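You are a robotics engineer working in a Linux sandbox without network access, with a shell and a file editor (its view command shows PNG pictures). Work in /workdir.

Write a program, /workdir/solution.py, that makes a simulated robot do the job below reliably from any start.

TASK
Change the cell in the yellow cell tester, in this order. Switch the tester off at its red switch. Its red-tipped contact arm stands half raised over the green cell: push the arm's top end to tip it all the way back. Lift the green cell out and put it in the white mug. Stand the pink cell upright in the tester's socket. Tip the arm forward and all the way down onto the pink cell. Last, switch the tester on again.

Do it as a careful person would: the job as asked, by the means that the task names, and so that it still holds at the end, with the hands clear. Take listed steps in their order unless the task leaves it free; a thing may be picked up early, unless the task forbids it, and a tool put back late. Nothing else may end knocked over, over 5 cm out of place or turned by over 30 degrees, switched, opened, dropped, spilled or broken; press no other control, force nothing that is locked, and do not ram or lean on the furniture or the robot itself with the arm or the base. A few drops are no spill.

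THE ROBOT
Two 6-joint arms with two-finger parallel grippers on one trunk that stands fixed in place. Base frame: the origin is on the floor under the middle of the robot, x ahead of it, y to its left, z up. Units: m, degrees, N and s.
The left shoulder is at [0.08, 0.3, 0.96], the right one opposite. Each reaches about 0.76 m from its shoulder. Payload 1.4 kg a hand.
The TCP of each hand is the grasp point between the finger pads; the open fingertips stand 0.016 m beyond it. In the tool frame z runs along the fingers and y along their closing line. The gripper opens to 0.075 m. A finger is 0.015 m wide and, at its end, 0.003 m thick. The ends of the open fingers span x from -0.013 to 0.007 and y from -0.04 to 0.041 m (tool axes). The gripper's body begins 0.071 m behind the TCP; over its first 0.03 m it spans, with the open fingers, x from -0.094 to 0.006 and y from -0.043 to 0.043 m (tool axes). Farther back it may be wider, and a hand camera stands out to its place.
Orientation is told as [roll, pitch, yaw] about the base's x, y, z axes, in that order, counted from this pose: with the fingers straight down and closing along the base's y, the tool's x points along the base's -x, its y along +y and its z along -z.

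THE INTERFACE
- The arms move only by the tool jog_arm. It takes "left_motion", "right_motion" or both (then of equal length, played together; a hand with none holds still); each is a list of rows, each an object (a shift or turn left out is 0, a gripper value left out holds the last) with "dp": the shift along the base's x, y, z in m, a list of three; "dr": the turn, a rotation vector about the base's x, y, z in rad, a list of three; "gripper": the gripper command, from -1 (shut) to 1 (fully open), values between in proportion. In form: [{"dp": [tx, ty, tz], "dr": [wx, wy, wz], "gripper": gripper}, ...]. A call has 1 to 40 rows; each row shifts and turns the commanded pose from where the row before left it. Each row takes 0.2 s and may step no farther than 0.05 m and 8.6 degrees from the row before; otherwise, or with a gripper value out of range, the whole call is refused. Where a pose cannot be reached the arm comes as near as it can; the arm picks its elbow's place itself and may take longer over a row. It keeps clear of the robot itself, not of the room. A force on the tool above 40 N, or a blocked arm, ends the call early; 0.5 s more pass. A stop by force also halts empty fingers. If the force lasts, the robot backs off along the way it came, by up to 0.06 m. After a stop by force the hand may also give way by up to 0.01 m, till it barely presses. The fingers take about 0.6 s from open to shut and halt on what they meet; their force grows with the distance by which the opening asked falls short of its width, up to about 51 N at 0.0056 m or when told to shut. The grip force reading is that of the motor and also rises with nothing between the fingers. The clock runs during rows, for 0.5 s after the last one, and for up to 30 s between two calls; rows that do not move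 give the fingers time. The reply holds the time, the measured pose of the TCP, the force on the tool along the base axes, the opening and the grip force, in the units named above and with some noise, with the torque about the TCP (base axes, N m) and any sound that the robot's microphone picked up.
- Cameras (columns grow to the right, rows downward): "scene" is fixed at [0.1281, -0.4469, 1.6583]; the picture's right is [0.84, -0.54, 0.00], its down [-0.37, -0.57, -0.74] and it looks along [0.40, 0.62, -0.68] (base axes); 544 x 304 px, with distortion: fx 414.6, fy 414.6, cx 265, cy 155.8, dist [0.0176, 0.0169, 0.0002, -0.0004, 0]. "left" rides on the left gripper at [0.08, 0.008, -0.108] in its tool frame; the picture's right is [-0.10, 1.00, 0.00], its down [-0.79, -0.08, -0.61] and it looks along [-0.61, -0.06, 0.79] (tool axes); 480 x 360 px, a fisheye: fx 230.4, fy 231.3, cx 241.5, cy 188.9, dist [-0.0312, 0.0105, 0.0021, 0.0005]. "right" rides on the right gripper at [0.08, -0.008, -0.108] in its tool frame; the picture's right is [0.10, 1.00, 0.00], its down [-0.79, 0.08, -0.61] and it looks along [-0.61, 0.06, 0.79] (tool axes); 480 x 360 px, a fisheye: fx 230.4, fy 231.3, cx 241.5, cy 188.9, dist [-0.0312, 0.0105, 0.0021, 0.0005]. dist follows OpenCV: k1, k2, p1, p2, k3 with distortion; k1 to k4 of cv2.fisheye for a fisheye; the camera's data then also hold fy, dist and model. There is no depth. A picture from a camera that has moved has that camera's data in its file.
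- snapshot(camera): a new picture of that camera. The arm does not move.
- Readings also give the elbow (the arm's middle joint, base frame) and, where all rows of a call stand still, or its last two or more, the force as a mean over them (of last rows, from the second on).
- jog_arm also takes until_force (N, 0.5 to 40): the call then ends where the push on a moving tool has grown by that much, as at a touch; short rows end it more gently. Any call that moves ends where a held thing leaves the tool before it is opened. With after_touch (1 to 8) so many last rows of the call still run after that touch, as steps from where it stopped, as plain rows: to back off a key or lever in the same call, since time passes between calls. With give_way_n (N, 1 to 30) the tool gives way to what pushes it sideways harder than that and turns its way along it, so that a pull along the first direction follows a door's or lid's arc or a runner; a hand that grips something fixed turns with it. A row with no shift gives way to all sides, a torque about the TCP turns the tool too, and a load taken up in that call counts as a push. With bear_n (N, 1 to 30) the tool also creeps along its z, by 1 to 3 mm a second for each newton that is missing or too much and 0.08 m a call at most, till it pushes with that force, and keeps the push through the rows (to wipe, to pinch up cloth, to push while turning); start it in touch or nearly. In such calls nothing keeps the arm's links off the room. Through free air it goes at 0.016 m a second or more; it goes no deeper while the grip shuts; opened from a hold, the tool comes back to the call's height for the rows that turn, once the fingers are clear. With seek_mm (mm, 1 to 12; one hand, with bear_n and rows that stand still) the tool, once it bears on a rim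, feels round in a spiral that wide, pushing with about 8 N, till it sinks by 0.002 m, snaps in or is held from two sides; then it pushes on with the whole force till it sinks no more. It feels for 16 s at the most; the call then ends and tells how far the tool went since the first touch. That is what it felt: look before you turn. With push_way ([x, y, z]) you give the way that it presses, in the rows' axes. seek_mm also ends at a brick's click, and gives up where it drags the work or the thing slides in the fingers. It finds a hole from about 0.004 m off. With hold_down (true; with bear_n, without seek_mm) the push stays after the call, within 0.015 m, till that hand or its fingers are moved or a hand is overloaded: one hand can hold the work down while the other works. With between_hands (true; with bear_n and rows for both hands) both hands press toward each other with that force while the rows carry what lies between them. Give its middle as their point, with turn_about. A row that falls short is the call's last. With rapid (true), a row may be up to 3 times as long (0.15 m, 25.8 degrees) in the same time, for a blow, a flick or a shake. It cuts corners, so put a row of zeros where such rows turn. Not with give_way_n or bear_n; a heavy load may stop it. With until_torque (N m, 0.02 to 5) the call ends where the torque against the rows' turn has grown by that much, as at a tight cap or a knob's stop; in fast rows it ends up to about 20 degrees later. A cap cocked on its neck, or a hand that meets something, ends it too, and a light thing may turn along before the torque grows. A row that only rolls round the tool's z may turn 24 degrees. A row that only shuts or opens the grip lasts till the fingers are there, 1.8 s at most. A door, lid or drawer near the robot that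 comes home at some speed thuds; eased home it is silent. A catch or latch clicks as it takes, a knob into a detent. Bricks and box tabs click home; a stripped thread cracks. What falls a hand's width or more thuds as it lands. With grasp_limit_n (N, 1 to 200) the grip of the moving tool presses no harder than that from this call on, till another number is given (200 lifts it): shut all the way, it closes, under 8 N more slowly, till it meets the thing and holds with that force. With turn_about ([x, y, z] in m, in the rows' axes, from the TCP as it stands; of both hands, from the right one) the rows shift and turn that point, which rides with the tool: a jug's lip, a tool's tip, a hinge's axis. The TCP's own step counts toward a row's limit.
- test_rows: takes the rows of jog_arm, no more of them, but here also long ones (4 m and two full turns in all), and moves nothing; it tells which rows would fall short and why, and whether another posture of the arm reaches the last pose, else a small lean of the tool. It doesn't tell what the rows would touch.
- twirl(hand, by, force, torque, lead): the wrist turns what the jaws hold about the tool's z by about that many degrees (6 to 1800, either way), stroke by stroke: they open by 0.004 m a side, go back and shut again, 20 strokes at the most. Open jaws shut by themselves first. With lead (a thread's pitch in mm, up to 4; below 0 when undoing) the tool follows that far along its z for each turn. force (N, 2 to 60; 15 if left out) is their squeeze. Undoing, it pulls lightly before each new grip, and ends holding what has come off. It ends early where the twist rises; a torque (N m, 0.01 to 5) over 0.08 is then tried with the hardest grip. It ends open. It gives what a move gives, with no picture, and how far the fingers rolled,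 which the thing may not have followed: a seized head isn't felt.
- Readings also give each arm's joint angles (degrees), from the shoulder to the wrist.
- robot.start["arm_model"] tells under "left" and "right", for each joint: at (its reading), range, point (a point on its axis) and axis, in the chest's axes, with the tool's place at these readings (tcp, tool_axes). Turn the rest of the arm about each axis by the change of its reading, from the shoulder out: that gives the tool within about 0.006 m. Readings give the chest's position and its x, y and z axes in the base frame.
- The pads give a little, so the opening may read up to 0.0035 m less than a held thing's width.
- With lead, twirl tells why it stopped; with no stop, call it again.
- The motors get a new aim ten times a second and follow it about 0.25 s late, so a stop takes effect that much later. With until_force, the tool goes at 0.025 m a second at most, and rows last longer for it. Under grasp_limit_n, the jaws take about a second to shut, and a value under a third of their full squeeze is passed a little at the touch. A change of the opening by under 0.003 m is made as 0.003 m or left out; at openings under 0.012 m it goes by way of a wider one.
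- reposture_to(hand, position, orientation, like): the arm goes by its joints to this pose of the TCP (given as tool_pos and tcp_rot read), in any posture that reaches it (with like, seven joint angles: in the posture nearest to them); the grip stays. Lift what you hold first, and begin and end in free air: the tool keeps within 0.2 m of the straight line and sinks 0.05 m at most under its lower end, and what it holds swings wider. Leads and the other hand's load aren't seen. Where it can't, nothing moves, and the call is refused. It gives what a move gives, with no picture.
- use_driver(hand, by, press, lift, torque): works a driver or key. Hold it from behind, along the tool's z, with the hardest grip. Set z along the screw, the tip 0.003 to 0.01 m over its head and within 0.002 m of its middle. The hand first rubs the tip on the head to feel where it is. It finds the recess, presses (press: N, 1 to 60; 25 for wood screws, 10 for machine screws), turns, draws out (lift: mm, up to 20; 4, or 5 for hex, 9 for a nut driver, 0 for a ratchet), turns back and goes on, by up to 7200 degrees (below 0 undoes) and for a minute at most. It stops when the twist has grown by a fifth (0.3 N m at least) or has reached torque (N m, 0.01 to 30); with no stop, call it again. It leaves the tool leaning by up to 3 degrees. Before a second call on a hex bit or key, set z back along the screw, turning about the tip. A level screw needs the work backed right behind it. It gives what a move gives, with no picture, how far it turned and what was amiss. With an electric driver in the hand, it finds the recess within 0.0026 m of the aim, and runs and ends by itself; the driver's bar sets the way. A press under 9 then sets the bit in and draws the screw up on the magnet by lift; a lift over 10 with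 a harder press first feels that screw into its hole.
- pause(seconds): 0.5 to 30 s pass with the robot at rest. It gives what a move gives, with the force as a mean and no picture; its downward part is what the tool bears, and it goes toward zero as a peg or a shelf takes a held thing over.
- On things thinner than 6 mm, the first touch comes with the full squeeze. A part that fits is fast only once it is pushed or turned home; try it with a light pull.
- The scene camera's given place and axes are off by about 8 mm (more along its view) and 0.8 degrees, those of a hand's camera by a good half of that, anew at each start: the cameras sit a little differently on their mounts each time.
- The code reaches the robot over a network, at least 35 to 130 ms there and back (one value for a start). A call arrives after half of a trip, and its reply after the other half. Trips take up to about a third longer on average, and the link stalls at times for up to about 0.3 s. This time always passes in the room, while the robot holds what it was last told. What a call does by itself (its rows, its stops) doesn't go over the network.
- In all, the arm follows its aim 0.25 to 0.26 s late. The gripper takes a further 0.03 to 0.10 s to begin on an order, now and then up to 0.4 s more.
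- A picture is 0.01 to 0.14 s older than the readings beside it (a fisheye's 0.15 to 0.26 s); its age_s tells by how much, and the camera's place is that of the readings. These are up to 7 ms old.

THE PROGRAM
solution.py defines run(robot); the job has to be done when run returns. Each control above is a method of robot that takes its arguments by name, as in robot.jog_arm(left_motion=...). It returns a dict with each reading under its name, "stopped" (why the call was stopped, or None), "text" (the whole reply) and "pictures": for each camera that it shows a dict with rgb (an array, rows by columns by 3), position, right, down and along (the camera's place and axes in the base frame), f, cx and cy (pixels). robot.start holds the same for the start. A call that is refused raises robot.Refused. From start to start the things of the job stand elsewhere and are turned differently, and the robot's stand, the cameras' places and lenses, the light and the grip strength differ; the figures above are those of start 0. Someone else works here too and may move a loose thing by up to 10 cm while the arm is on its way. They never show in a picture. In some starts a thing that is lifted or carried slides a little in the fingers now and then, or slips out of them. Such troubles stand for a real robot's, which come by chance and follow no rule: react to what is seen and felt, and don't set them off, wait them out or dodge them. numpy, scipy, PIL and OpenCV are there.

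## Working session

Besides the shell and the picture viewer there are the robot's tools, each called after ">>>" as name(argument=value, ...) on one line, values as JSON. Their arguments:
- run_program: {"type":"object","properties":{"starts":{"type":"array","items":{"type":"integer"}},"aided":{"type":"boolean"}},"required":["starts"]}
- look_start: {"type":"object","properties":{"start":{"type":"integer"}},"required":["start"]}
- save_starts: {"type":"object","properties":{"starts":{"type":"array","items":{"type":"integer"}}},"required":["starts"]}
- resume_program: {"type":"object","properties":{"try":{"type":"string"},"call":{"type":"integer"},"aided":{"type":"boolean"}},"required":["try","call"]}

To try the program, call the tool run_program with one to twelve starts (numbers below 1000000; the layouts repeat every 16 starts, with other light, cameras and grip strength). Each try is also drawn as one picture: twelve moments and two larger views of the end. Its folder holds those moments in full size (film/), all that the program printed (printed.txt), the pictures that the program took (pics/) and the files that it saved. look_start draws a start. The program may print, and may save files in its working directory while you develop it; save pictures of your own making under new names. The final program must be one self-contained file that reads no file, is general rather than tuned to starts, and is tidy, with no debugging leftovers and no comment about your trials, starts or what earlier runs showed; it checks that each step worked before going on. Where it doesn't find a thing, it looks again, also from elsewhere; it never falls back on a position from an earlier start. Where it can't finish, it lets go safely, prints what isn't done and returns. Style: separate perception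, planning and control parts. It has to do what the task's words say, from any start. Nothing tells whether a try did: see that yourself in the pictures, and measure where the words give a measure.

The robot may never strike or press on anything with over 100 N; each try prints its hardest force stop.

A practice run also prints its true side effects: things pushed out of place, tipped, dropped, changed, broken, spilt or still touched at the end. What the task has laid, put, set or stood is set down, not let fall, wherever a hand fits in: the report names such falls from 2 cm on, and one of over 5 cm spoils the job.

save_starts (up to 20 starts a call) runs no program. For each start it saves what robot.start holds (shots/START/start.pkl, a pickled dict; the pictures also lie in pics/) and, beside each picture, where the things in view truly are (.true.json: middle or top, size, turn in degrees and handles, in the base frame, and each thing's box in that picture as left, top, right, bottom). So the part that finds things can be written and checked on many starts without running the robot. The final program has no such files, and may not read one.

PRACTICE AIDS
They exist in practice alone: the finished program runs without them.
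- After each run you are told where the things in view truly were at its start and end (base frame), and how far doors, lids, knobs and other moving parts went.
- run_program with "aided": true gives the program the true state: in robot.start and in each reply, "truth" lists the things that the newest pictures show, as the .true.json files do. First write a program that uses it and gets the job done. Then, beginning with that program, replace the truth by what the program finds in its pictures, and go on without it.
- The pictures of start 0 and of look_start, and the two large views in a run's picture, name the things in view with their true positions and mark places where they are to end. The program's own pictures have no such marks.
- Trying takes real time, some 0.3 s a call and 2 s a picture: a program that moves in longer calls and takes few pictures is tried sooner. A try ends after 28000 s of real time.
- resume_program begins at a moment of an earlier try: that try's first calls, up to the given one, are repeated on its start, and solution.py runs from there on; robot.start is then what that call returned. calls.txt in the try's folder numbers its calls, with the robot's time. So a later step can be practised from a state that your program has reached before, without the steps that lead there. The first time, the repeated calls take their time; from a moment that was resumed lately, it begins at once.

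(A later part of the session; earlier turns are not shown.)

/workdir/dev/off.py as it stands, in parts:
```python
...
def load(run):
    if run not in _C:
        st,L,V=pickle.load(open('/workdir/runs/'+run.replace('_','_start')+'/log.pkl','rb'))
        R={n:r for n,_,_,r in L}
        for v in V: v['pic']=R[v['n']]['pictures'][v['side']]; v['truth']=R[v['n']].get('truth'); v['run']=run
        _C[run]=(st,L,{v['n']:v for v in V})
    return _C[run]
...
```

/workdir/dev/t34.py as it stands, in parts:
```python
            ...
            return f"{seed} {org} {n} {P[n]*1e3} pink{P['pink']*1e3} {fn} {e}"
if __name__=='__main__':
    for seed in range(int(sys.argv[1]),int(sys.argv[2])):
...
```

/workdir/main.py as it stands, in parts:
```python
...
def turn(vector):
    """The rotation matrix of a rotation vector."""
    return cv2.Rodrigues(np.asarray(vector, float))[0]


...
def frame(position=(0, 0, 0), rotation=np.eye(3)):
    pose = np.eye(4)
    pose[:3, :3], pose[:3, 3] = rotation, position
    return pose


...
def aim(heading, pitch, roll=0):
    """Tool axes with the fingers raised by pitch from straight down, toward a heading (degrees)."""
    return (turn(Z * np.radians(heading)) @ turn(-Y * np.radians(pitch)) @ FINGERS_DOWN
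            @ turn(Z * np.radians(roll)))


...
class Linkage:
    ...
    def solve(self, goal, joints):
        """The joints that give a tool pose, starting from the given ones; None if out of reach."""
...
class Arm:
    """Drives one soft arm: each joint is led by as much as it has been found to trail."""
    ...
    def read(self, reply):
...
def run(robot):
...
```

```bash
cd /workdir && cat src/a_model.py src/c_planning.py
```

```text
"""Change the cell in the yellow cell tester.

The hand cameras find the tester, the cells and the mug by fitting their outlines. Every picture
of the tester also tells where the hand truly is, which corrects the arm's own readings. All
planning is done in the work frame: its origin lies on the bench under the tester's socket, x
points to the tester's back, z up. Lengths are in metres.
"""
import copy
import itertools
from collections import namedtuple
from contextlib import suppress
from dataclasses import dataclass, field

import cv2
import numpy as np
from scipy.spatial import ConvexHull
from scipy.spatial.transform import Rotation

# ------------------------------------------------------------------------------------ geometry

MM = 0.001
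X, Y, Z = np.eye(3)
FINGERS_DOWN = np.diag([-1.0, 1.0, -1.0])


def unit(v):
    return v / (np.linalg.norm(v, axis=-1, keepdims=True) + 1e-12)


def turn(vector):
    """The rotation matrix of a rotation vector."""
    return cv2.Rodrigues(np.asarray(vector, float))[0]


def turn_vector(matrix):
    return Rotation.from_matrix(matrix).as_rotvec()


def turn_onto(a, b):
    """The shortest rotation that takes direction a to direction b."""
    axis = np.cross(a, b)
    return turn(unit(axis) * np.arctan2(np.linalg.norm(axis), a @ b))


def squared_up(matrix):
    u, _, vt = np.linalg.svd(matrix)
    return u @ vt


def frame(position=(0, 0, 0), rotation=np.eye(3)):
    pose = np.eye(4)
    pose[:3, :3], pose[:3, 3] = rotation, position
    return pose


def inverse(pose):
    return frame(-pose[:3, :3].T @ pose[:3, 3], pose[:3, :3].T)


def carry(pose, points):
    return np.asarray(points) @ pose[:3, :3].T + pose[:3, 3]


def shifted(pose, shift):
    return frame(pose[:3, 3] + shift, pose[:3, :3])


def withdrawn(tool, length):
    """The tool pose, drawn back along its fingers."""
    return shifted(tool, -length * tool[:3, 2])


def nudged(pose, twist):
    """The pose, shifted and turned a little in its own axes."""
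    return pose @ frame(twist[:3], turn(twist[3:]))


def pose_gap(goal, pose):
    return np.r_[goal[:3, 3] - pose[:3, 3], turn_vector(goal[:3, :3] @ pose[:3, :3].T)]


def aim(heading, pitch, roll=0):
    """Tool axes with the fingers raised by pitch from straight down, toward a heading (degrees)."""
    return (turn(Z * np.radians(heading)) @ turn(-Y * np.radians(pitch)) @ FINGERS_DOWN
            @ turn(Z * np.radians(roll)))


def heading_of(pose):
    """Where the z axis of a pose points, in degrees about the vertical."""
    return np.degrees(np.arctan2(pose[1, 2], pose[0, 2]))


def headed(rotation, heading):
    """Tool axes, swung about the vertical to a heading."""
    return turn(Z * np.radians(heading - heading_of(rotation))) @ rotation


def box(xs, ys, zs):
    return np.array(list(itertools.product(xs, ys, zs)), float)


def drum(radius, heights, sides=24):
    angles = np.linspace(0, 2 * np.pi, sides, endpoint=False)
    return np.array([(radius * np.cos(a), radius * np.sin(a), z) for z in heights for a in angles])


# ------------------------------------------------------------------------- shapes of the things

PANEL = frame(MM * np.array([-91.25, 0, 16.7]), turn(-Y * np.pi / 4))
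WEDGE = MM * np.array([(x, y, z) for y in (-69.9, 69.9)
                       for x, z in ((-91.25, 3.5), (-91.25, 16.7), (-45.05, 62.9), (-45.05, 3.5))])
CASE = MM * np.vstack([box((-44, 44.3 - bevel - a), (bevel + b - 69.4, 69.4 - bevel - b), [z])
                       for bevel, z in ((0, 11.9), (0, 47.1), (4, 51.1))
                       for a, b in ((5.65, 0), (0, 5.65))])
LABEL = carry(PANEL, MM * box((7.9, 57.6), (27.1, 54.8), [0.4]))
DISPLAY = carry(PANEL, MM * box((19.8, 45.85), (-56.95, 11.05), (0, 0.65)))
SWITCH_NUT = carry(PANEL, MM * box((25, 39), (34, 48), (0, 6)))
CASE_TOP, SOCKET_FLOOR, SOCKET_TOP = 0.0511, 0.050, 0.074
COLLAR = drum(16.85 * MM, (CASE_TOP, SOCKET_TOP))
POST = MM * box((31.75, 40.25), (-7.6, 7.6), (51.1, 116))

CELL_RADIUS, CELL_LENGTH = 0.0092, 0.065
CELL = drum(CELL_RADIUS, (0, CELL_LENGTH))
CELL_WRAP = drum(CELL_RADIUS, (0.0012, 0.0645))
MUG_RADIUS, MUG_WALL, MUG_FLOOR, MUG_HEIGHT = 0.040, 0.005, 0.005, 0.096
MUG = drum(MUG_RADIUS, (0.005, MUG_HEIGHT), 36)
SOLIDS = {"mug": MUG, "green": CELL, "pink": CELL, "blue": CELL}  # cells are named by their colour
SEATED = frame(SOCKET_FLOOR * Z)
END_FOR_END = frame(CELL_LENGTH * Z, turn(X * np.pi))


def is_seated(foot):
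    return np.abs(foot[:3, 3] - SOCKET_FLOOR * Z).max() < 0.004 and foot[2, 2] > 0.98


def is_lying(foot):
    return foot[2, 2] < 0.5


def lying(middle, heading):
    """The foot of a cell that lies with its top toward a heading."""
    return frame(middle, aim(heading, 90)) @ frame(-CELL_LENGTH / 2 * Z)


class Hinged(namedtuple("Hinged", "pivot shape low high")):
    """A part that turns about y. At angle 0 it points at the robot, at 90 degrees upward."""

    def pose(self, angle):
        return frame(self.pivot, turn(Y * np.radians(angle)))

    def at(self, angle):
        return carry(self.pose(angle), self.shape)

    def point(self, angle, radius):
        return carry(self.pose(angle), -radius * X)

    def rise(self, angle):
        """The way its end moves as the angle grows."""
        return self.pose(angle)[:3, 2]


LEVER_OFF, LEVER_ON = 23.0, 67.0
LEVER = Hinged(MM * np.array([-68, 41, 39]), MM * box((-27.5, -8.3), (-5.6, 5.6), (-3, 3)),
               LEVER_OFF, LEVER_ON)
CONTACT_DOWN, CONTACT_BACK = 0.0, 100.0
CONTACT = Hinged(MM * np.array([36, 0, 122]), MM * box((-66.2, 3.4), (-8.3, 8.3), (-1.5, 2.9)),
                 CONTACT_DOWN, CONTACT_BACK)
HINGES = {"lever": LEVER, "contact": CONTACT}

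# The hand in the tool frame. A finger's y counts from its gripping face.
WIDE_OPEN = 0.075
FINGER_OUTLINE = MM * np.array([
    (-56.2, 2.6, -45), (-29.5, 0.9, -12), (-5.8, 0, 15.1), (7, 0, 15.1), (7, 2.7, 15.1),
    (7, 4.5, 6), (7, 6.1, -4), (7, 8.8, -15), (7, 14.4, -28), (7, 19.4, -40), (7, 23.4, -50),
    (7, 23.5, -70)])
FINGER_SECTIONS = MM * np.array([  # z, far x, thickness
    (-68, -80, 23.5), (-50, -61, 23.4), (-28, -43, 14.4), (-12, -29.5, 8.2), (16, -6, 2.8)])
FINGER_NEAR = 0.007
FINGERTIP = np.array([0.0005, 0, 0.015])
PALM = MM * box((-94, 10), (-45, 45), (-101, -66))
MOTOR_AXIS, MOTOR_RADIUS, MOTOR_SPAN = -0.043 * X, 0.033, (-0.27, -0.1)
CAMERA_RADIUS = 0.022


def both_fingers(points, opening):
    finger = points + Y * opening / 2
    return finger, finger * [1, -1, 1]


def called(name):
    return name if name == "mug" else f"{name} cell"


@dataclass
class Bench:
    """The angles of the tester's moving parts, and the poses of the feet of the loose things."""
    lever: float = LEVER_ON
    contact: float = (CONTACT_DOWN + CONTACT_BACK) / 2
    things: dict = field(default_factory=dict)


class Setback(Exception):
    """Something did not go as planned; the step may be tried again."""


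# ------------------------------------------------------------------------------------ planning

ELBOW, STRETCHED = 2, np.radians(27)
LEVERAGE = np.array([0.55, 0.55, 0.4, 0.25, 0.25, 0.25])  # metres of travel for a radian of a joint
ROOMY = 0.018  # the clearance that a hand likes to keep
STANDOFF, RETREAT = 0.07, 0.045  # how far back along its fingers a hand comes in, and goes out
HOVER = 0.045  # the same for a hand that comes from above
GRASP_OPENING = 0.046


class Linkage:
    """An arm's joints. Its true tool pose in the work frame is base @ reading @ wrist."""

    def __init__(self, start, side):
        model = start["arm_model"][side]
        chest = frame(start["chest position"], np.transpose(start["chest axes"]))
        self.used = np.linalg.norm(model["axis"], axis=1) > 0.5
        self.rest = np.radians(model["at"])[self.used]
        self.low, self.high = np.radians(model["range"])[self.used].T
        self.points = carry(chest, model["point"])[self.used]
        self.axes = unit(np.array(model["axis"])[self.used] @ chest[:3, :3].T)
        self.rest_tool = chest @ frame(model["tcp"], squared_up(np.transpose(model["tool_axes"])))
        self.base, self.wrist = np.eye(4), np.eye(4)

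    def forward(self, joints, point=np.zeros(3)):
        """The tool's pose, and how a point of the tool shifts and turns with each joint."""
        pose, points, axes = self.base, [], []
        for on_axis, axis, angle in zip(self.points, self.axes, joints - self.rest):
            points.append(carry(pose, on_axis))
            axes.append(pose[:3, :3] @ axis)
            rotation = turn(axis * angle)
            pose = pose @ frame(on_axis - rotation @ on_axis, rotation)
        tool = pose @ self.rest_tool @ self.wrist
        return tool, np.c_[np.cross(axes, carry(tool, point) - points), axes].T

    def tool(self, joints):
        return self.forward(joints)[0]

    def reading(self, joints):
        return inverse(self.base) @ self.tool(joints) @ inverse(self.wrist)

    def solve(self, goal, joints):
        """The joints that give a tool pose, starting from the given ones; None if out of reach."""
        weight = np.repeat([1, 0.2], 3)
        for _ in range(30):
            tool, jacobian = self.forward(joints)
            gap, jacobian = pose_gap(goal, tool) * weight, jacobian * weight[:, None]
            if np.linalg.norm(gap) < 2e-5:
                return joints
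            step = np.linalg.solve(jacobian.T @ jacobian + 2e-5 * np.eye(6), jacobian.T @ gap)
            joints = np.clip(joints + step / max(1, np.abs(step).max() / 0.35), self.low, self.high)
        return None

    def slack(self, goal):
        """How many degrees the joints stay from their ends at a pose; below 0 if out of reach."""
        joints = self.solve(goal, self.rest)
        if joints is None:
            return -1.0
        margins = np.r_[joints - self.low, self.high - joints, joints[ELBOW] - STRETCHED]
        return np.degrees(margins.min())

    def calibrate(self, joints, tool):
        """Take note that these joints truly give this tool pose."""
        believed = self.tool(joints)
        self.base = shifted(self.base, tool[:3, 3] - believed[:3, 3])
        self.wrist = frame(rotation=squared_up((self.wrist @ inverse(believed) @ tool)[:3, :3]))

    def heading_to(self, point):
        x, y, _ = point - carry(self.base, self.points[0])
        return np.degrees(np.arctan2(y, x))


def spaced(low, high, pitch):
    return np.linspace(low, high, int((high - low) / pitch) + 2)


def finger_cloud(opening):
    z, far, thick = FINGER_SECTIONS.T
    finger = np.vstack([
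        box(spaced(np.interp(level, z, far), FINGER_NEAR, 0.004 + 0.12 * (z[-1] - level)),
            (0, np.interp(level, z, thick)), [level])
        for level in z[-1] - np.linspace(0, 1, 19) ** 1.4 * np.ptp(z)])
    return np.vstack(both_fingers(finger, opening))


def hand_cloud(opening, mount, load=None):
    """Points all over a hand and the cell that it holds, in the tool frame."""
    (x0, y0, z0), (x1, y1, z1) = PALM.min(0), PALM.max(0)
    camera = mount[:3, 3] - 0.009 * mount[:3, 2]
    solids = [finger_cloud(opening), box(spaced(x0, x1, 0.015), spaced(y0, y1, 0.015), (z0, z1)),
              drum(MOTOR_RADIUS, np.linspace(*MOTOR_SPAN, 6), 12) + MOTOR_AXIS,
              camera + CAMERA_RADIUS * unit(box(*[(-1, 0, 1)] * 3)),
              np.linspace(camera, [x1, 0, camera[2] - 0.012], 8)]
    if load is not None:
        solids.append(carry(load, drum(CELL_RADIUS, np.linspace(0, CELL_LENGTH, 8), 10)))
    return np.vstack(solids)


def faces(solid, swell=0.0):
    return np.unique(ConvexHull(solid).equations.round(5), axis=0) - [0, 0, 0, swell]


def distance(points, planes):
    """How far points are at least from a convex solid; below 0 inside it."""
    return (points @ planes[:, :3].T + planes[:, 3]).max(-1)


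class Obstacles:
    """The bench and what stands on it, but for the things that the hand is meant to touch."""

    def __init__(self, bench, hands, but=()):
        solids = {"wedge": WEDGE, "case": CASE, "nut": SWITCH_NUT, "collar": COLLAR, "post": POST,
                  "lever": LEVER.at(bench.lever), "contact": CONTACT.at(bench.contact),
                  **{name: carry(foot, SOLIDS[name]) for name, foot in bench.things.items()}}
        self.solids = [faces(solid) for name, solid in solids.items() if name not in but]
        self.solids += [faces(hand, 0.025) for hand in hands]
        if "bench" not in but:
            self.solids.append(np.array([[*Z, 0]]))

    def room(self, tool, cloud):
        points = carry(tool, cloud)
        return min(distance(points, planes).min() for planes in self.solids)


def plan_route(linkage, start, goal, cloud, obstacles):
    """Joint positions that lead round the obstacles from the joints start to the joints goal."""
    ends = [linkage.tool(joints) for joints in (start, goal)]
    end_room = [obstacles.room(tool, cloud) for tool in ends]

    def tightness(path):
        worst = 0.0
        for a, b in zip([start, *path], path):
            for joints in np.linspace(a, b, int(np.linalg.norm((b - a) * LEVERAGE) / 0.015) + 2):
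                tool = linkage.tool(joints)
                wanted = min(ROOMY, *(room + 0.25 * np.linalg.norm(tool[:3, 3] - end[:3, 3]) - MM
                                      for room, end in zip(end_room, ends)))
                worst = max(worst, wanted - obstacles.room(tool, cloud))
        return worst

    def detours():
        yield [goal]
        for size, way in itertools.product((0.04, 0.08, 0.13), (Z, 0.7 * (Z - X), 0.2 * Z - X)):
            leave, arrive = (linkage.solve(shifted(tool, size * way), joints)
                             for tool, joints in zip(ends, (start, goal)))
            for vias in ([leave], [arrive], [leave, arrive]):
                if all(via is not None for via in vias):
                    yield vias + [goal]

    best, least = None, ROOMY / 2
    for path in detours():
        tight = tightness(path)
        if tight < least:
            best, least = path, tight
        if tight <= 0:
            break
    if best is None:
        raise Setback("there is no free way for the hand")
    return best


def rate(linkage, poses, cloud, obstacles, roomy=ROOMY):
    """How well a hand can take up poses: at best 2, and 0 if it cannot."""
    room = min(obstacles.room(tool, cloud) for tool in poses)
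    slack = min(linkage.slack(tool) for tool in poses) if room > 0.002 else -1
    return min(room / roomy, 1) + min(slack / 12, 1) if slack > 1 else 0


def best_of(options, rating):
    """Of (cost, option) pairs, the option whose rating exceeds its cost by most."""
    best, merit = None, -np.inf
    for cost, option in sorted(options, key=lambda pair: pair[0]):
        if 2 - cost <= merit:
            break
        value = rating(option)
        if value and value - cost > merit:
            best, merit = option, value - cost
    if best is None:
        raise Setback("no hand can get there")
    return best


def stances(heading, pitch, swing=30, cost=0.0, roll=0):
    """Tool axes round a preferred heading and pitch, each with a cost."""
    return [(cost + abs(h) / 80 + abs(p - pitch) / 50, aim(heading + h, p, roll))
            for h in range(-swing, swing + 1, 10) for p in range(20, 91, 5)]


def lookout(target, rotation, mount, reach, aside=0.0):
    """The tool pose whose camera has a target in the clear, short of the fingertips or aside."""
    sight = unit(np.array([-0.27, aside, 1]))
    return frame(target - rotation @ (mount[:3, 3] + reach * sight), rotation)


def touching(part, angle, radius, rotation, way):
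    """The pose in which shut fingertips that come along way just meet a hinged part."""
    tool = frame(part.point(angle, radius) - rotation @ FINGERTIP, rotation)
    backs = np.arange(0.04, 0, -0.0005)
    points = carry(tool, finger_cloud(0)) - backs[:, None, None] * way
    meets = distance(points, faces(part.at(angle))).min(1) < 0
    return shifted(tool, -backs[meets.argmax() if meets.any() else -1] * way)


def stroke(part, start, upward, radius, rotation, straight=False):
    """The poses in which shut fingertips run up to a hinged part and push it to one of its ends."""
    end, sense = (part.high, 1) if upward else (part.low, -1)
    angles = np.linspace(start, end, int(abs(end - start) / 15) + 2)
    ways = [sense * part.rise(angles.mean() if straight else a) for a in angles]
    poses = [touching(part, a, radius, rotation, way) for a, way in zip(angles, ways)]
    return [shifted(poses[0], -0.009 * ways[0]), *poses], ways[-1]


def over_standing(foot, depth, rotation):
    """The tool pose that spans a standing cell at a depth below its top."""
    return frame(carry(foot, (CELL_LENGTH - depth) * Z), rotation)


def over_lying(foot, depth, pitch):
    """The same for a lying cell, with the fingers raised by pitch toward its top."""
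    rotation = aim(heading_of(foot), pitch)
    tips = (finger_cloud(0) @ rotation.T)[:, 2].min()
    return shifted(over_standing(foot, depth, rotation), (0.003 - CELL_RADIUS - tips) * Z)


def resting(load, rotation, spot, upright=True):
    """The tool pose, about as rotation, in which a held cell stands or lies on a spot."""
    axis = rotation @ load[:3, 2]
    rotation = turn_onto(axis, Z if upright else unit(axis * [1, 1, 0])) @ rotation
    cell = carry(load, CELL) @ rotation.T
    return frame(spot - np.r_[cell.mean(0)[:2], cell[:, 2].min()], rotation)


def lowest_in_mug(mug, rotation, cloud, margin=0.0025):
    """The lowest pose, straight down from above, for a hand that brings a cell into the mug."""
    points, ahead = cloud @ rotation.T, unit(rotation[:3, 2] * [1, 1, 0])
    offsets = np.arange(-0.01, 0.025, 0.001)[:, None] * ahead
    radius = np.linalg.norm((points + offsets[:, None])[..., :2], axis=2)
    over_rim = np.abs(radius - MUG_RADIUS + MUG_WALL / 2) < MUG_WALL / 2 + margin
    bottom = np.where(over_rim, MUG_HEIGHT + margin / 2, MUG_FLOOR)
    heights = (bottom - points[:, 2]).max(1)
    middle = int(np.median(np.flatnonzero(heights < heights.min() + 0.0005)))
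    return frame(mug[:3, 3] * [1, 1, 0] + offsets[middle] + heights[middle] * Z, rotation)
```

```bash
cd /workdir && cat dev/wrap.py dev/tr.sh dev/build.py; ls runs | tail -15
```

```text
# ===== development recorder =====
import pickle as _pk, time as _tm, traceback as _tb
np.set_printoptions(precision=1, suppress=True, linewidth=200)
_LOG = []; _F = None; _N = [0]; _T = [None]; _RIG = [None]
def _say(*a):
    print(f"[{_N[0]}]", *a, file=_F, flush=True)
def _truth():
    t = _T[0]
    if not t: return ""
    o = []
    for th in t:
        n = th["name"]
        if n.startswith("cell tester") and "now" in th: o.append(f"{n.split()[-1]}={th['now']}")
        elif n in ("lithium cell", "blank mug"): o.append(n.split()[-1][0] + ",".join(f"{1e3*c:.0f}" for c in th["centre"]) + (f"/{th['tilt']}" if th.get("tilt") else ""))
    return " ".join(o)
class _Robot:
    def __init__(s, r): s._r = r; s.start = r.start; s.Refused = r.Refused; _T[0] = r.start.get("truth")
    def __getattr__(s, n):
        f = getattr(s._r, n)
        def g(**k):
            _N[0] += 1; t0 = _tm.time(); r = f(**k); r["real"] = _tm.time() - t0; _LOG.append((_N[0], n, k, r))
            if "truth" in r and n == "snapshot": _T[0] = r["truth"]
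            if r.get("stopped"): _say("STOPPED", r["stopped"])
            for key in r:
                if "sound" in key or "heard" in key or "micro" in key: _say("SOUND", key, r[key])
            return r
        return g
def _ps(T):
    z = T[:3, 2]
    return f"{T[:3,3]*1e3} h{np.degrees(np.arctan2(z[1], z[0])):.0f} p{np.degrees(np.arccos(-z[2])):.0f}"
def _hook(owner, name, after):
    f = owner[name] if isinstance(owner, dict) else getattr(owner, name)
    def g(*a, **k):
        n0 = _N[0]; r = f(*a, **k)
        try: after(r, n0, *a, **k)
        except Exception: _say("hook", name, _tb.format_exc()[-300:])
        return r
    if isinstance(owner, dict): owner[name] = g
    else: setattr(owner, name, g)
def _gap(goal, arm, point=np.zeros(3)):
    g = pose_gap(goal @ frame(point), arm.tool @ frame(point)); return f"gap {g[:3]*1e3} {np.degrees(np.linalg.norm(g[3:])):.1f} F{arm.force}"
_G = globals(); _FIT = [None]; _VIEWS = []
_hook(_G, "track_tester", lambda r, n0, v, tool, *a, **k: _FIT.__setitem__(0, (r or Fit(tool, 0, 0), tool)))
def _looked(r, n0, rig, arm, **k):
    f, tool = _FIT[0]; g = pose_gap(f.values, tool); _RIG[0] = rig
    _say("look", arm.side[0], f.agreeing, f"{f.share:.2f}", g[:3] * 1e3, f"{np.degrees(np.linalg.norm(g[3:])):.1f}", "|", _truth())
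    _keep(r, n0, rig, arm)
def _keep(r, n0, rig, arm):
    if _VIEWS and _VIEWS[-1]["n"] == _N[0]: _VIEWS.pop()
    _VIEWS.append(dict(n=_N[0], side=arm.side, tool=arm.tool, mount=arm.mount, opening=arm.opening, load=arm.load, holds=arm.holds, bench=copy.deepcopy(vars(rig.bench)), hidden=r.hidden.copy(), base=arm.linkage.base.copy(), reading=arm.linkage.reading(arm.joints)))
_hook(Rig, "look", _looked); _hook(Rig, "view", _keep)
def _surveyed(r, n0, rig):
    _say("survey", {k: str(v[:3, 3] * 1e3) for k, v in rig.bench.things.items()}, len(rig.bare), "|", _truth())
_hook(Rig, "survey", _surveyed)
_hook(_G, "fit_mount", lambda r, n0, v, told: _say("mount", r[1], (inverse(told) @ r[0])[:3, 3] * 1e3))
_hook(_G, "search_tester", lambda r, n0, v, tool, *a: _say("search", r and (r.agreeing, round(r.share, 2), str((tool[:3, 3] - r.values[:3, 3]) * 1e3))))
_hook(Rig, "travel", lambda r, n0, rig, arm, goal, *a, **k: _say("travel", arm.side[0], _ps(goal), _gap(goal, arm)))
_hook(Arm, "slide", lambda r, n0, arm, poses, *a, **k: _say("slide", arm.side[0], _ps(poses[-1]), _gap(poses[-1], arm)))
_hook(Arm, "settle", lambda r, n0, arm, goal, tol, point=np.zeros(3): _say("settle", _N[0] - n0, _gap(goal, arm, point)))
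_hook(Arm, "press", lambda r, n0, arm, goal, way, *a, **k: _say("press", _N[0] - n0, _gap(goal, arm), f"along {pose_gap(goal, arm.tool)[:3] @ way * 1e3:.1f}"))
_rel = Arm.release
def _release(arm, o):
    _say("release", arm.holds, "lowest", round(carry(arm.tool @ arm.load, CELL)[:, 2].min() * 1e3, 1), "depth", round((CELL_LENGTH - inverse(arm.load)[2, 3]) * 1e3, 1)); _rel(arm, o)
Arm.release = _release
_hook(Arm, "grip", lambda r, n0, arm, o, *a, **k: _say("grip", arm.side[0], o, arm.opening))
_hook(Rig, "measure", lambda r, n0, rig, name, *a: _say("measure", name, r and round(r, 1)))
_hook(_G, "find_upright", lambda r, n0, v, c, *a, **k: _say("find", c, r and f"{r.values[:3,3]*1e3} {r.agreeing} {r.share:.2f}"))
_hook(_G, "find_lying", lambda r, n0, v, c, *a, **k: _say("lying", c, r and f"{carry(r.values, .0325*Z)*1e3} h{heading_of(r.values):.0f} {r.agreeing} {r.share:.2f}"))
_hook(_G, "polarised", lambda r, n0, v, c, tool, load: _say("polarity", "kept" if r[:3, 2] @ load[:3, 2] > 0 else "flipped"))
_hook(_G, "fit_held", lambda r, n0, v, c, tool, load, *a, **k: _say("cell", c, None if r is None else f"{(tool@r)[:3,3]*1e3} tilt {np.degrees((tool@r)[:2,2])} moved {(tool@r-tool@load)[:3,3]*1e3}"))
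def _inmug(r, n0, v, mug, c):
    inside = v.cover(Part(carry(mug, drum(MUG_RADIUS - MUG_WALL, [MUG_HEIGHT]))), np.zeros_like(v.hidden), 0) > v.hidden
    _say("inmug", r, inside.sum(), round(v.likeness(c)[inside].mean(), 3))
_hook(_G, "mug_holds", _inmug)
_hook(_G, "enter_socket", lambda r, n0, *a: r or _say("SETBACK on the rim"))
_hook(_G, "display_is_lit", lambda r, n0, v: _say("lit", r))
_hook(Setback, "__init__", lambda r, n0, s, *a: _say("SETBACK", *a))
def _named(name, step):
    def g(rig): _say("=====", name); return step(rig)
    return name, g
STEPS[:] = [_named(*s) for s in STEPS]
_run = run
def run(robot):
    global _F
    _F = open("trace.txt", "w"); t = _tm.time()
    try: _run(_Robot(robot))
    except Exception: _say(_tb.format_exc()); print(_tb.format_exc()[-500:])
    _say("end", _tm.strftime("%H:%M:%S"), round(_tm.time() - t), "s real", round(_tm.process_time()), "cpu")
    _pk.dump((robot.start, _LOG, _VIEWS), open("log.pkl", "wb"))
#!/bin/bash
# run from to [width] [exclude]
awk -v a=$2 -v b=$3 '{n=substr($1,2)+0} n>=a&&n<=b' /workdir/runs/${1/_/_start}/trace.txt | grep -v "${5:-zzzz}" | sed 's/switch=/s/; s/arm=/a/; s/  */ /g; s/\[ /[/g; s/ \]/]/g' | cut -c1-${4:-140}; echo
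import sys,glob
src=''.join(open(f).read() for f in sorted(glob.glob('/workdir/src/*.py')))
open('/workdir/main.py','w').write(src)
if len(sys.argv)>1 and sys.argv[1]=='final': open('/workdir/solution.py','w').write(src)
else: open('/workdir/solution.py','w').write(src+open('/workdir/dev/wrap.py').read())
021_start40032
022_start40032
023_start40032
024_start10
024_start40032
024_start42034
024_start43035
024_start44036
024_start45037
024_start46038
024_start47039
024_start48040
024_start49041
024_start50042
024_start51043
```

```bash
cd /workdir && dev/tr.sh 024_44036 30 62 170; python3 - <<'E'
import pickle,numpy as np
np.set_printoptions(precision=2,suppress=True,linewidth=200)
s,L,V=pickle.load(open('runs/024_start44036/log.pkl','rb'))
for n,name,k,r in L:
    if 36<=n<=50:
        rows=k.get('right_motion')
        print(n,name,len(rows) if rows else '', np.sum([x.get('dp',[0,0,0]) for x in rows],0)*1e3 if rows else '', np.array(r['right_tool_pos'])*1e3 if 'right_tool_pos' in r else '', r.get('right_joint angles'), r.get('right_wrist_force'), r.get('right_opening'), r.get('stopped'))
E
```

```text
[30] look l 132 0.87 [-0.5 0.4 -0.1] 0.4 | 
[30] measure contact 100.0
[31] travel r [-206.5 -214.7 244.7] h22 p44 gap [0.7 -0.8 1.5] 0.5 F[3.5 0.8 0.9]
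[31] grip l 0 0.0
[31] grip r 0 0.0007
[32] search (141, 0.92, '[0.5 -0.8 0.8]')
[33] search (150, 0.9, '[-13.5 4.4 8.]')
[33] measure contact 99.6
[33] find blue [-79.9 190.2 -0.] 27 1.00
[33] find blue [-78.5 192.9 0.1] 19 1.00
[33] find mug None
[33] find mug [-14.4 -128.8 -0.4] 56 0.95
[33] find pink [-118. 241.7 0.] 26 0.90
[33] find pink [-117.2 243.9 0.] 19 0.94
[33] survey {'green': '[0. 0. 50.]', 'blue': '[-79.9 190.2 -0.]', 'mug': '[-14.4 -128.8 -0.4]', 'pink': '[-118. 241.7 0.]'} 25 | 
[33] ===== put the green cell in the mug
[34] grip r 0.046 0.0459
[35] travel r [-60.4 -5.5 139.] h5 p60 gap [-2.9 -0.6 -1.2] 0.3 F[-2.2 -1.7 0.5]
[36] look r 297 0.95 [-9.3 7.7 4.2] 4.1 | 
[37] slide r [0. 0. 104.] h5 p60 gap [1.5 3.8 0.4] 0.6 F[-5.2 -2.2 0.1]
[38] look r 403 0.95 [-0.6 -2.2 -0.7] 0.4 | 
[39] settle 1 gap [0.6 -0.1 -1.2] 1.2 F[-5.6 -2.7 -0.2]
[40] look r 411 0.97 [-0. -0.1 0.3] 0.2 | 
[41] grip r 0 0.017
[42] slide r [-0.5 1.2 150.9] h7 p60 gap [0.7 0.4 13.9] 1.5 F[-2. 0.1 -1.6]
[44] settle 2 gap [-2. -0.9 -3.] 1.2 F[9.8 5.2 3.2]
[45] look r 190 0.97 [-2.9 -1.5 0.5] 0.4 | 
[45] cell green [1. 0.9 98.7] tilt [-3.2 -0.6] moved [3. -0.3 -1.7]
[46] travel r [-43.3 -128.1 176.9] h13 p55 gap [7.4 -4.4 18.] 2.8 F[-4.1 0.4 -4.1]
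[47] look r 275 0.95 [3.5 -1. -10.9] 2.4 | 
[47] cell green [-51.8 -127.7 92.4] tilt [3.7 2.5] moved [0.3 0.1 -0.2]
[47] find mug None
[47] SETBACK the mug is not where it was
[48] slide r [-47.2 -124.7 218.] h13 p51 gap [0.6 0.5 -3.4] 0.4 F[-6. -2.2 -4.]
[49] travel r [-202.3 -216.2 230.1] h21 p43 gap [-2.1 1.5 -6.7] 1.5 F[3.2 0.5 2.2]
[49] grip l 0 0.0
[50] search (121, 0.86, '[0.8 -0.5 -0.8]')
[51] search (143, 0.95, '[-8.8 3. -8.1]')
[51] measure contact 99.6
[51] find blue [-79.7 190.2 0.] 26 0.96
[51] find blue [-79.9 190.8 0.4] 18 0.95
[51] find mug None
[51] find mug [-19.5 -144.4 0.2] 48 0.98
[51] find pink [-117.4 241.4 -0.1] 27 0.93
[51] find pink [-117.4 243.9 -0.] 19 1.00
[51] survey {'blue': '[-79.7 190.2 0.]', 'pink': '[-117.4 241.4 -0.1]', 'mug': '[-19.5 -144.4 0.2]'} 24 | 
[51] ===== put the green cell in the mug
[52] look r 142 0.96 [-0. 0.2 -0.5] 0.1 | 
[52] cell green [-200.2 -228.8 189.8] tilt [8.2 8.2] moved [-0.2 0.1 -0.]
[53] travel r [-46.3 -143.4 177.4] h13 p50 gap [0.4 1. -4.1] 0.3 F[-4.3 -2. -2.4]
[54] look r 214 0.96 [-3.5 2.5 1.5] 1.8 | 
[54] cell green [-58.6 -143.2 128.3] tilt [7. 0.7] moved [-1.8 -0.7 0.8]
[54] find mug [-19.4 -144.3 -0.1] 63 1.00
[55] slide r [-15.1 -142.8 163.8] h13 p50 gap [3.8 3.8 1.] 0.9 F[-6.7 -0.1 -3.4]
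[56] look r 203 0.90 [-0.7 -0.5 -1.3] 0.3 | 
[56] cell green [-29.9 -150.1 107.5] tilt [9.1 2.4] moved [-1.3 -0.3 0.5]
[56] find mug [-20. -144.6 0.] 73 0.97
[58] settle 2 gap [-1.5 0.8 -2.8] 0.8 F[-3. -1. -1.4]
[59] look r 183 0.88 [-0.3 -0.2 0.1] 0.0 | 
[59] cell green [-23.1 -146.4 112.1] tilt [8.3 1.8] moved [-0.2 -0.1 0.]
[59] find mug [-19.6 -144.4 -0.2] 68 0.99
[60] slide r [-9.8 -142.2 88.2] h13 p40 gap [-3.4 -0.3 -4.] 0.7 F[5.9 0.6 2.1]
[62] settle 2 gap [-0.1 0.2 1.2] 0.4 F[8.1 0.9 0.5]

36 snapshot    None None None None
37 jog_arm 22 [ 67.68 -13.03 -43.75] [641.6 -44.2 942.6] [28.1, 51.3, 0.0, 53.0, 24.5, 110.8, 15.3] [-5.2, -2.2, 0.1] 0.0459 None
38 snapshot    None None None None
39 jog_arm 3 [ 1.32 11.59  9.16] [642.5 -36.4 945. ] [28.2, 51.3, 0.0, 53.0, 23.4, 109.1, 15.3] [-5.6, -2.7, -0.2] 0.0459 None
40 snapshot    None None None None
41 jog_arm 2 [0. 0. 0.] [643.  -35.9 945.4] [28.2, 51.4, 0.0, 52.8, 23.5, 108.7, 15.3] [-7.5, -2.7, 1.1] 0.017 None
42 jog_arm 25 [-1.87 -0.81 38.14] [642.1 -36.  976.4] [28.2, 54.2, 0.0, 39.7, 35.4, 108.8, 15.3] [-2.0, 0.1, -1.6] 0.017 None
43 jog_arm 5 [ 1.44  0.76 11.62] [643.7 -35.  985.3] [28.2, 55.4, 0.0, 35.5, 38.1, 108.7, 15.4] [2.5, 1.4, -1.1] 0.017 None
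44 jog_arm 3 [0.2  0.17 1.82] [644.7 -34.5 993.3] [28.2, 57.4, 0.0, 29.8, 41.7, 108.7, 15.4] [9.8, 5.2, 3.2] 0.017 None
45 snapshot    None None None None
46 jog_arm 17 [ -40.13 -130.45   24.83] [ 595.5 -160.   998. ] [15.0, 31.3, 0.0, 70.4, 31.7, 91.9, 2.7] [-4.1, 0.4, -4.1] 0.017 None
47 snapshot    None None None None
48 jog_arm 19 [-8.49  4.2  48.74] [ 594.9 -160.4 1071.2] [15.0, 35.7, 0.0, 46.4, 51.3, 91.9, 2.4] [-6.0, -2.2, -4.0] 0.017 None
49 jog_arm 18 [-157.13  -93.36   16.44] [ 442.  -252.4 1086.7] [4.8, 2.1, 0.0, 83.7, 55.9, 81.4, -12.2] [3.2, 0.5, 2.2] 0.017 None
50 snapshot    None None None None
```

```bash
cd /workdir && cat > dev/t45.py <<'E'
import pickle,sys,numpy as np
sys.path.insert(0,'/workdir')
from main import *
np.set_printoptions(precision=2,suppress=True,linewidth=200)
def replay(run,side,lo,hi):
    s,L,V=pickle.load(open(f'/workdir/runs/{run}/log.pkl','rb'))
    class R: start=s
    a=Arm(R,side); cmd=a.command.copy(); aimj=a.aim.copy(); prev=a.motors.copy()
    for n,name,k,r in L:
        rows=k.get(side+'_motion')
        if not rows: continue
        for x in rows:
            cmd=frame(cmd[:3,3]+x.get('dp',[0,0,0]),turn(x.get('dr',[0,0,0]))@cmd[:3,:3])
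            aimj=a.linkage.solve(cmd,aimj)
        a.read(r)
        if lo<=n<=hi: print(n,len(rows),'q',np.degrees(a.motors).round(0),'moved',np.degrees(a.motors-prev).round(1),'aim-q',np.degrees(aimj-a.motors))
        prev=a.motors.copy()
if __name__=='__main__': replay(sys.argv[1],sys.argv[2],int(sys.argv[3]),int(sys.argv[4]))
E
python3 dev/t45.py 024_start44036 right 0 70
```

```text
3 15 q [  5.   2.  84.  56.  81. -12.] moved [  5.4 -24.9  -8.   -4.5  -8.6 -11.8] aim-q [-0.16 -0.33 -0.36 -0.28 -0.65 -0.4 ]
6 2 q [  5.   2.  84.  56.  80. -12.] moved [-0.  -0.1 -0.1 -0.4 -0.5 -0.2] aim-q [-0.14 -0.21 -0.31  0.15 -0.1  -0.25]
21 19 q [ 32.  17. 103.  -7. 108.  12.] moved [ 27.1  15.   19.  -62.4  27.8  23.9] aim-q [ 0.01  0.36  0.83 -0.88  0.06  0.48]
23 21 q [ 29.  34.  84.  -6. 107.   8.] moved [ -3.4  17.1 -18.7   0.5  -1.   -3.9] aim-q [-0.11  0.57 -0.42  0.25 -0.04 -0.4 ]
25 40 q [ 27.  45.  60.   7. 105.   7.] moved [ -2.4  10.7 -24.5  13.5  -2.   -0.8] aim-q [-0.36  0.38  0.15 -0.2  -0.62 -0.55]
26 13 q [ 26.  47.  56.   9. 105.   7.] moved [-0.3  2.  -3.7  1.6 -0.3 -0.1] aim-q [-0.37  0.36  0.28 -0.31 -0.63 -0.55]
27 2 q [ 26.  47.  56.   9. 104.   7.] moved [-0.2  0.1 -0.1  0.1 -0.5 -0.3] aim-q [-0.4   0.3   0.58 -0.73 -0.45 -0.37]
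28 19 q [ 28.  34.  75.   3. 106.   7.] moved [  1.7 -12.6  19.1  -6.    1.3   0.6] aim-q [ 0.18 -1.15  0.73 -0.47  0.47  0.49]
31 19 q [  5.   2.  85.  56.  81. -12.] moved [-22.8 -32.    9.9  52.9 -24.3 -19.2] aim-q [-0.54 -0.57 -0.03  0.86 -0.8  -0.37]
34 2 q [  5.   2.  85.  56.  81. -12.] moved [-0.1 -0.1 -0.2  0.7 -0.1  0. ] aim-q [-0.46 -0.48  0.15  0.16 -0.66 -0.4 ]
35 19 q [ 31.  34.  73.  22. 110.  20.] moved [ 26.5  32.2 -12.  -34.6  28.8  32.2] aim-q [ 0.15 -0.03  0.56 -0.78  0.17  0.34]
37 22 q [ 28.  51.  53.  24. 111.  15.] moved [ -3.4  17.  -19.6   2.6   0.8  -4.9] aim-q [-0.16  0.61 -0.37  0.19  0.23 -0.16]
39 3 q [ 28.  51.  53.  23. 109.  15.] moved [ 0.1  0.  -0.1 -1.  -1.7  0.1] aim-q [-0.06 -0.16  0.19 -0.82 -0.47  0.02]
41 2 q [ 28.  51.  53.  23. 109.  15.] moved [-0.1  0.1 -0.2  0.  -0.4 -0. ] aim-q [ 0.01 -0.23  0.37 -0.83 -0.11  0.04]
42 25 q [ 28.  54.  40.  35. 109.  15.] moved [  0.    2.8 -13.2  11.9   0.   -0. ] aim-q [-0.03 -0.65 -0.37  0.14 -0.2   0.11]
43 5 q [ 28.  56.  35.  38. 109.  15.] moved [-0.   1.5 -4.6  3.  -0.   0.2] aim-q [-0.02 -2.02  2.09 -1.79 -0.17 -0.05]
44 3 q [ 28.  57.  30.  42. 109.  15.] moved [ 0.   2.  -5.5  3.5  0.1  0. ] aim-q [-0.05 -2.93  5.05 -3.44 -0.29 -0.03]
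46 17 q [15. 31. 70. 32. 92.  3.] moved [-13.2 -26.2  40.7 -10.  -16.9 -12.7] aim-q [-0.57 -1.31 -1.59 -0.91  0.27 -0.88]
48 19 q [15. 36. 46. 51. 92.  2.] moved [  0.    4.4 -24.   19.5   0.1  -0.3] aim-q [-0.05 -0.3   0.37 -0.43  0.1   0.21]
49 18 q [  5.   2.  84.  56.  81. -12.] moved [-10.3 -33.6  37.4   4.6 -10.6 -14.6] aim-q [-0.5  -0.74  0.24  0.5  -0.74 -0.48]
53 14 q [13. 31. 63. 42. 89.  4.] moved [  8.   29.1 -20.6 -14.3   7.4  15.8] aim-q [ 0.17  0.01  0.11 -1.29  0.24  0.53]
55 13 q [12. 40. 52. 44. 90.  3.] moved [ -1.    9.2 -10.9   2.7   1.2  -1. ] aim-q [-0.15  0.33 -0.52 -0.5   0.38 -0.29]
57 3 q [12. 41. 51. 43. 89.  3.] moved [ 0.1  0.3 -1.  -1.4 -1.4  0. ] aim-q [ 0.01 -0.68  0.8  -1.23 -0.06  0.03]
58 3 q [12. 41. 51. 43. 89.  3.] moved [0.1 0.  0.1 0.3 0.7 0.1] aim-q [-0.06 -0.5   0.97 -0.94  0.06 -0.04]
60 16 q [12. 55. 38. 53. 90.  2.] moved [  0.5  14.6 -13.9   9.4   1.1  -0.5] aim-q [ 0.1  -0.99  2.58 -1.52 -0.02  0.01]
61 3 q [12. 56. 37. 52. 90.  3.] moved [-0.1  0.2 -0.2 -0.1  0.1  0.7] aim-q [-0.12 -1.5   1.49 -0.99 -0.27  0.43]
62 4 q [12. 55. 40. 52. 90.  3.] moved [-0.  -1.   2.7 -0.9  0.  -0.1] aim-q [-0.12 -0.82 -0.38 -0.11 -0.24  0.2 ]
63 11 q [12. 53. 45. 47. 90.  3.] moved [-0.3 -1.3  4.6 -4.9 -0.8 -0.2] aim-q [-0.23 -0.86  0.96 -0.93 -0.2  -0.12]
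64 2 q [12. 53. 45. 47. 90.  3.] moved [ 0.  -0.2  0.3  0.1  0.1  0. ] aim-q [-0.23 -0.64  1.2  -0.78 -0.12 -0.14]
65 2 q [12. 53. 45. 47. 90.  3.] moved [ 0.  0. -0.  0.  0.  0.] aim-q [-0.24 -0.65  1.21 -0.78 -0.13 -0.15]
66 26 q [12. 42. 57. 36. 90.  3.] moved [  0.2 -11.6  12.6 -11.2   0.2   0.3] aim-q [ 0.02 -1.17  0.44 -0.08  0.05  0.18]
67 21 q [ 2. 49. 46. 41. 77. 86.] moved [-10.4   7.  -11.9   5.8 -13.5  82.6] aim-q [-0.31  0.16  0.21 -0.07 -0.33  0.25]
69 27 q [  5.   2.  84.  56.  81. -12.] moved [  3.5 -46.2  38.4  14.3   4.5 -97. ] aim-q [-0.1  -0.91  0.66  0.25 -0.29 -0.77]
70 2 q [  5.   2.  84.  56.  81. -12.] moved [ 0.1 -0.   0.1 -0.  -0.  -0.3] aim-q [-0.16 -0.88  0.6   0.28 -0.27 -0.5 ]
```

```bash
cd /workdir && cat > dev/t46.py <<'E'
import pickle,sys,numpy as np
sys.path.insert(0,'/workdir')
import main
from main import *
np.set_printoptions(precision=2,suppress=True,linewidth=200)
run_,side,lo,hi=sys.argv[1],sys.argv[2],int(sys.argv[3]),int(sys.argv[4])
s,L,V=pickle.load(open(f'/workdir/runs/{run_}/log.pkl','rb'))
class Done(Exception): pass
class R:
    start=s; n=0
    class Refused(Exception): pass
    def nxt(self,**k):
        self.n+=1
        if self.n>hi: raise Done
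        return L[self.n-1][3]
    jog_arm=snapshot=nxt
r=R()
f=Arm.follow
def follow(a,path,speed,free=True):
    j0=a.joints.copy(); lead=a.lead.copy()
    f(a,path,speed,free)
    if a.side==side and r.n>=lo:
        print(r.n,'from',np.degrees(j0).round(1),'vias',len(path),[np.degrees(p).round(1) for p in (path if len(path)<4 else path[-1:])])
        print('     lead-',np.degrees(lead[0]),'lead+',np.degrees(lead[1]),'\n     used',np.degrees(a.aim-path[-1]),'short',np.degrees(path[-1]-a.joints))
Arm.follow=follow
try: run(r)
except Done: pass
E
python3 dev/t46.py 024_start44036 right 30 53
```

```text
31 from [ 27.7  34.2  75.1   2.8 105.6   7.1] vias 1 [array([  4.8,   2.5,  84.3,  56.2,  80.7, -12.1])]
     lead- [-0.3  -0.93 -0.41 -0.57 -0.25 -0.41] lead+ [0.26 0.51 0.73 0.35 0.4  0.49] 
     used [-0.3  -0.93  0.73  0.35 -0.25 -0.41] short [-0.38  0.35 -0.74  0.53 -0.57  0.01]
35 from [  5.1   2.1  84.9  56.3  81.2 -12.1] vias 1 [array([ 31.4,  33.7,  73.9,  21.4, 109.8,  20. ])]
     lead- [-0.53 -0.72 -0.5  -0.51 -0.59 -0.4 ] lead+ [0.22 0.56 0.29 0.67 0.33 0.49] 
     used [ 0.22  0.56 -0.5  -0.51  0.33  0.49] short [ 0.07 -0.57  1.04 -0.29 -0.14 -0.13]
37 from [ 31.3  34.2  72.9  21.7 109.9  20.1] vias 7 [array([ 28.4,  51.6,  52.8,  23.9, 110.7,  15.5])]
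     lead- [-0.52 -0.79  0.12 -0.68 -0.61 -0.41] lead+ [0.26 0.21 0.41 0.64 0.25 0.41] 
     used [-0.52  0.21  0.12  0.64  0.25 -0.41] short [ 0.22  0.42 -0.52 -0.42 -0.    0.23]
39 from [ 28.2  51.2  53.3  24.3 110.7  15.3] vias 1 [array([ 28.2,  51.2,  53.3,  23.3, 109.1,  15.3])]
     lead- [-0.39 -0.74 -0.19 -0.74 -0.61 -0.28] lead+ [0.28 0.46 0.35 0.38 0.25 0.44] 
     used [-0.05 -0.14  0.08 -0.74 -0.61  0.08] short [ 0.   -0.    0.09 -0.1   0.11 -0.04]
42 from [ 28.2  51.3  53.   23.4 108.7  15.3] vias 4 [array([ 28.2,  53. ,  39.6,  35.1, 108.7,  15.3])]
     lead- [-0.39 -0.74 -0.19 -0.74 -0.61 -0.28] lead+ [0.28 0.46 0.35 0.38 0.25 0.44] 
     used [-0.05  0.46 -0.19  0.38 -0.18  0.08] short [-0.   -1.1  -0.21 -0.22 -0.    0.01]
43 from [ 28.2  54.1  39.8  35.3 108.7  15.3] vias 1 [array([ 28.2,  54.1,  37.6,  36.3, 108.7,  15.3])]
     lead- [-0.39 -0.87 -0.31 -0.76 -0.61 -0.27] lead+ [ 0.28 -0.19  0.32  0.25  0.25  0.44] 
     used [-0.05 -0.53 -0.31  0.25 -0.18  0.08] short [ 0.   -1.46  2.37 -2.01  0.   -0.12]
44 from [ 28.2  55.5  35.2  38.3 108.7  15.4] vias 1 [array([ 28.2,  55.5,  34.3,  38.8, 108.7,  15.4])]
     lead- [-0.39 -1.29  0.37 -0.9  -0.61 -0.31] lead+ [ 0.28 -0.61  0.46 -0.44  0.25  0.4 ] 
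     used [-0.05 -0.95  0.37 -0.44 -0.18  0.04] short [ 0.   -1.95  4.63 -2.97 -0.1  -0.05]
46 from [ 28.2  57.5  29.7  41.8 108.8  15.4] vias 1 [array([14.8, 30.8, 68.4, 31.7, 92.8,  2.1])]
     lead- [-0.39 -0.87 -0.31 -0.76 -0.61 -0.27] lead+ [ 0.28 -0.19  0.32  0.25  0.25  0.44] 
     used [-0.39 -0.87  0.32 -0.76 -0.61 -0.27] short [-0.33 -0.46 -1.9  -0.17  0.86 -0.63]
48 from [15.1 31.3 70.3 31.8 91.9  2.8] vias 6 [array([15.1, 35.6, 47.1, 50.7, 91.9,  2.8])]
     lead- [-0.58 -1.15 -0.45 -0.87 -0.09 -0.65] lead+ [ 0.24 -0.25 -0.36  0.23  0.35  0.37] 
     used [-0.17 -0.25 -0.45  0.23  0.13 -0.14] short [-0.   -0.03  0.79 -0.64 -0.01  0.33]
49 from [15.1 35.6 46.3 51.3 91.9  2.4] vias 1 [array([  4.8,   2.5,  84.3,  56.2,  80.7, -12.1])]
     lead- [-0.58 -1.15 -0.45 -0.87 -0.09 -0.65] lead+ [ 0.24 -0.25 -0.36  0.23  0.35  0.37] 
     used [-0.58 -1.15 -0.36  0.23 -0.09 -0.65] short [-0.06  0.39  0.63  0.29 -0.67  0.15]
53 from [  4.9   2.1  83.7  55.9  81.4 -12.2] vias 1 [array([12.7, 31.5, 63.6, 41.1, 88.8,  3.8])]
     lead- [-0.62 -0.92 -0.38 -0.83 -0.49 -0.56] lead+ [ 0.24 -0.2   0.01  0.4   0.27  0.38] 
     used [ 0.24 -0.2  -0.38 -0.83  0.27  0.38] short [ 0.08  0.24  0.46 -0.48 -0.02  0.17]
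```

```bash
cd /workdir && nproc && cat dev/t34.py && cat dev/ed.py && cat dev/summ.py | head -60
```

```text
2
# planning sweep with a perfect robot and moved things
exec(open('/workdir/dev/off.py').read())
st,L,V=load('011_20012'); mounts={v['side']:v['mount'] for v in V.values()}; _C.clear()
class Fake:
    start=st; Refused=KeyError
def follow(s,path,speed,free=True): s.joints=s.motors=np.array(path[-1])
Arm.follow=follow; Arm.press=lambda *a:None
def grip(s,o,force=25): s.opening=0.0175 if o==0 and s.opening==GRASP_OPENING and W['near'] else o
Arm.grip=grip
Rig.look=lambda *a,**k:None; Rig.refind=lambda *a:None; Rig.measure=lambda rig,n,v:getattr(rig.bench,n); Rig.survey=lambda r:None
measure_load=lambda *a:None; mug_holds=lambda *a:True
def check_contact(rig,arm,*a): pass
def check_display(*a,**k): pass
W={'near':True}
def trial(seed):
    rng=np.random.default_rng(seed); rig=Rig(Fake)
    org=[(.63,-.03),(.63,-.03),(.63,-.03),(.63,.02),(.68,.07)][seed%5]
    for arm,m in zip(rig.arms,(1,-1)):
        arm.mount=mounts[arm.side]
        rig.lookouts[arm]=[arm.joints_for(frame(np.multiply(p,(1,m,1)),aim(m*h,q))) for p,h,q in LOOKOUTS]; arm.joints=rig.lookouts[arm][0]
        arm.linkage.base=frame((-org[0],-org[1],-.86))
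    rad={'mug':.045,'blue':.012,'pink':.012}
    def free(n,P):
        p=P[n]
        if p[0]<-.17+rad[n]+.005: return False
        for (x0,x1,y0,y1) in ((-.091,.045,-.07,.07),(.04,.2,.15,.31),(0,.15,-.33,-.19)):
            if np.hypot(max(x0-p[0],0,p[0]-x1),max(y0-p[1],0,p[1]-y1))<rad[n]+.01: return False
        return all(np.linalg.norm(p-P[k])>rad[n]+rad[k]+.015 for k in P if k!=n)
    while 1:
        P={'mug':np.array([-.015,-.129]),'blue':np.array([-.08,.19]),'pink':rng.uniform((-.14,.08),(-.02,.29))}
        if not free('pink',P): continue
        n=rng.choice(['mug','pink','pink','mug','blue']); a=rng.uniform(0,6.28); P[n]=P[n]+rng.uniform(.04,.1)*np.array([np.cos(a),np.sin(a)])
        if free(n,P): break
    rig.bench.things.update({k:frame((*p,0)) for k,p in P.items()}); rig.bench.contact=45
    for name,step in STEPS[:-1]:
        try:
            step(rig)
            for arm in rig.arms: rig.park(arm)
        except Setback as e:
            import traceback; fn=[f.name for f in traceback.extract_tb(e.__traceback__)][1:4]
            return f"{seed} {org} {n} {P[n]*1e3} pink{P['pink']*1e3} {fn} {e}"
if __name__=='__main__':
    for seed in range(int(sys.argv[1]),int(sys.argv[2])):
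        r=trial(seed)
        if r: print(r,flush=True)
def sub(name,*pairs):
    p=__import__('glob').glob(f'/workdir/src/{name}*.py')[0]; s=open(p).read()
    for a,b in zip(pairs[::2],pairs[1::2]):
        assert s.count(a)==1,(s.count(a),a)
        s=s.replace(a,b)
    open(p,'w').write(s)
def cut(name,start,end,new):
    p=__import__('glob').glob(f'/workdir/src/{name}*.py')[0]; s=open(p).read()
    assert s.count(start)==1,(s.count(start),start)
    i=s.index(start); j=len(s) if end is None else s.index(end,i+1)
    open(p,'w').write(s[:i]+new+s[j:])
import sys,glob,re
for d in sorted(sum([glob.glob(f'/workdir/runs/{a}*') for a in sys.argv[1:]],[])):
    try: L=open(d+'/trace.txt').read().splitlines()
    except Exception: print(d,'no trace'); continue
    looks=[l for l in L if ' look ' in l]; sh=[float(l.split()[4]) for l in looks]
    print('##',d.split('/')[-1],L[-1],'looks',len(looks),'minshare',min(sh,default=0),'|',looks[-1].split('|')[1] if looks else '')
    for l in L:
        if re.search('SETBACK|STOPPED|Error|thud|hook|Not done',l): print('   ',l[:200])
```

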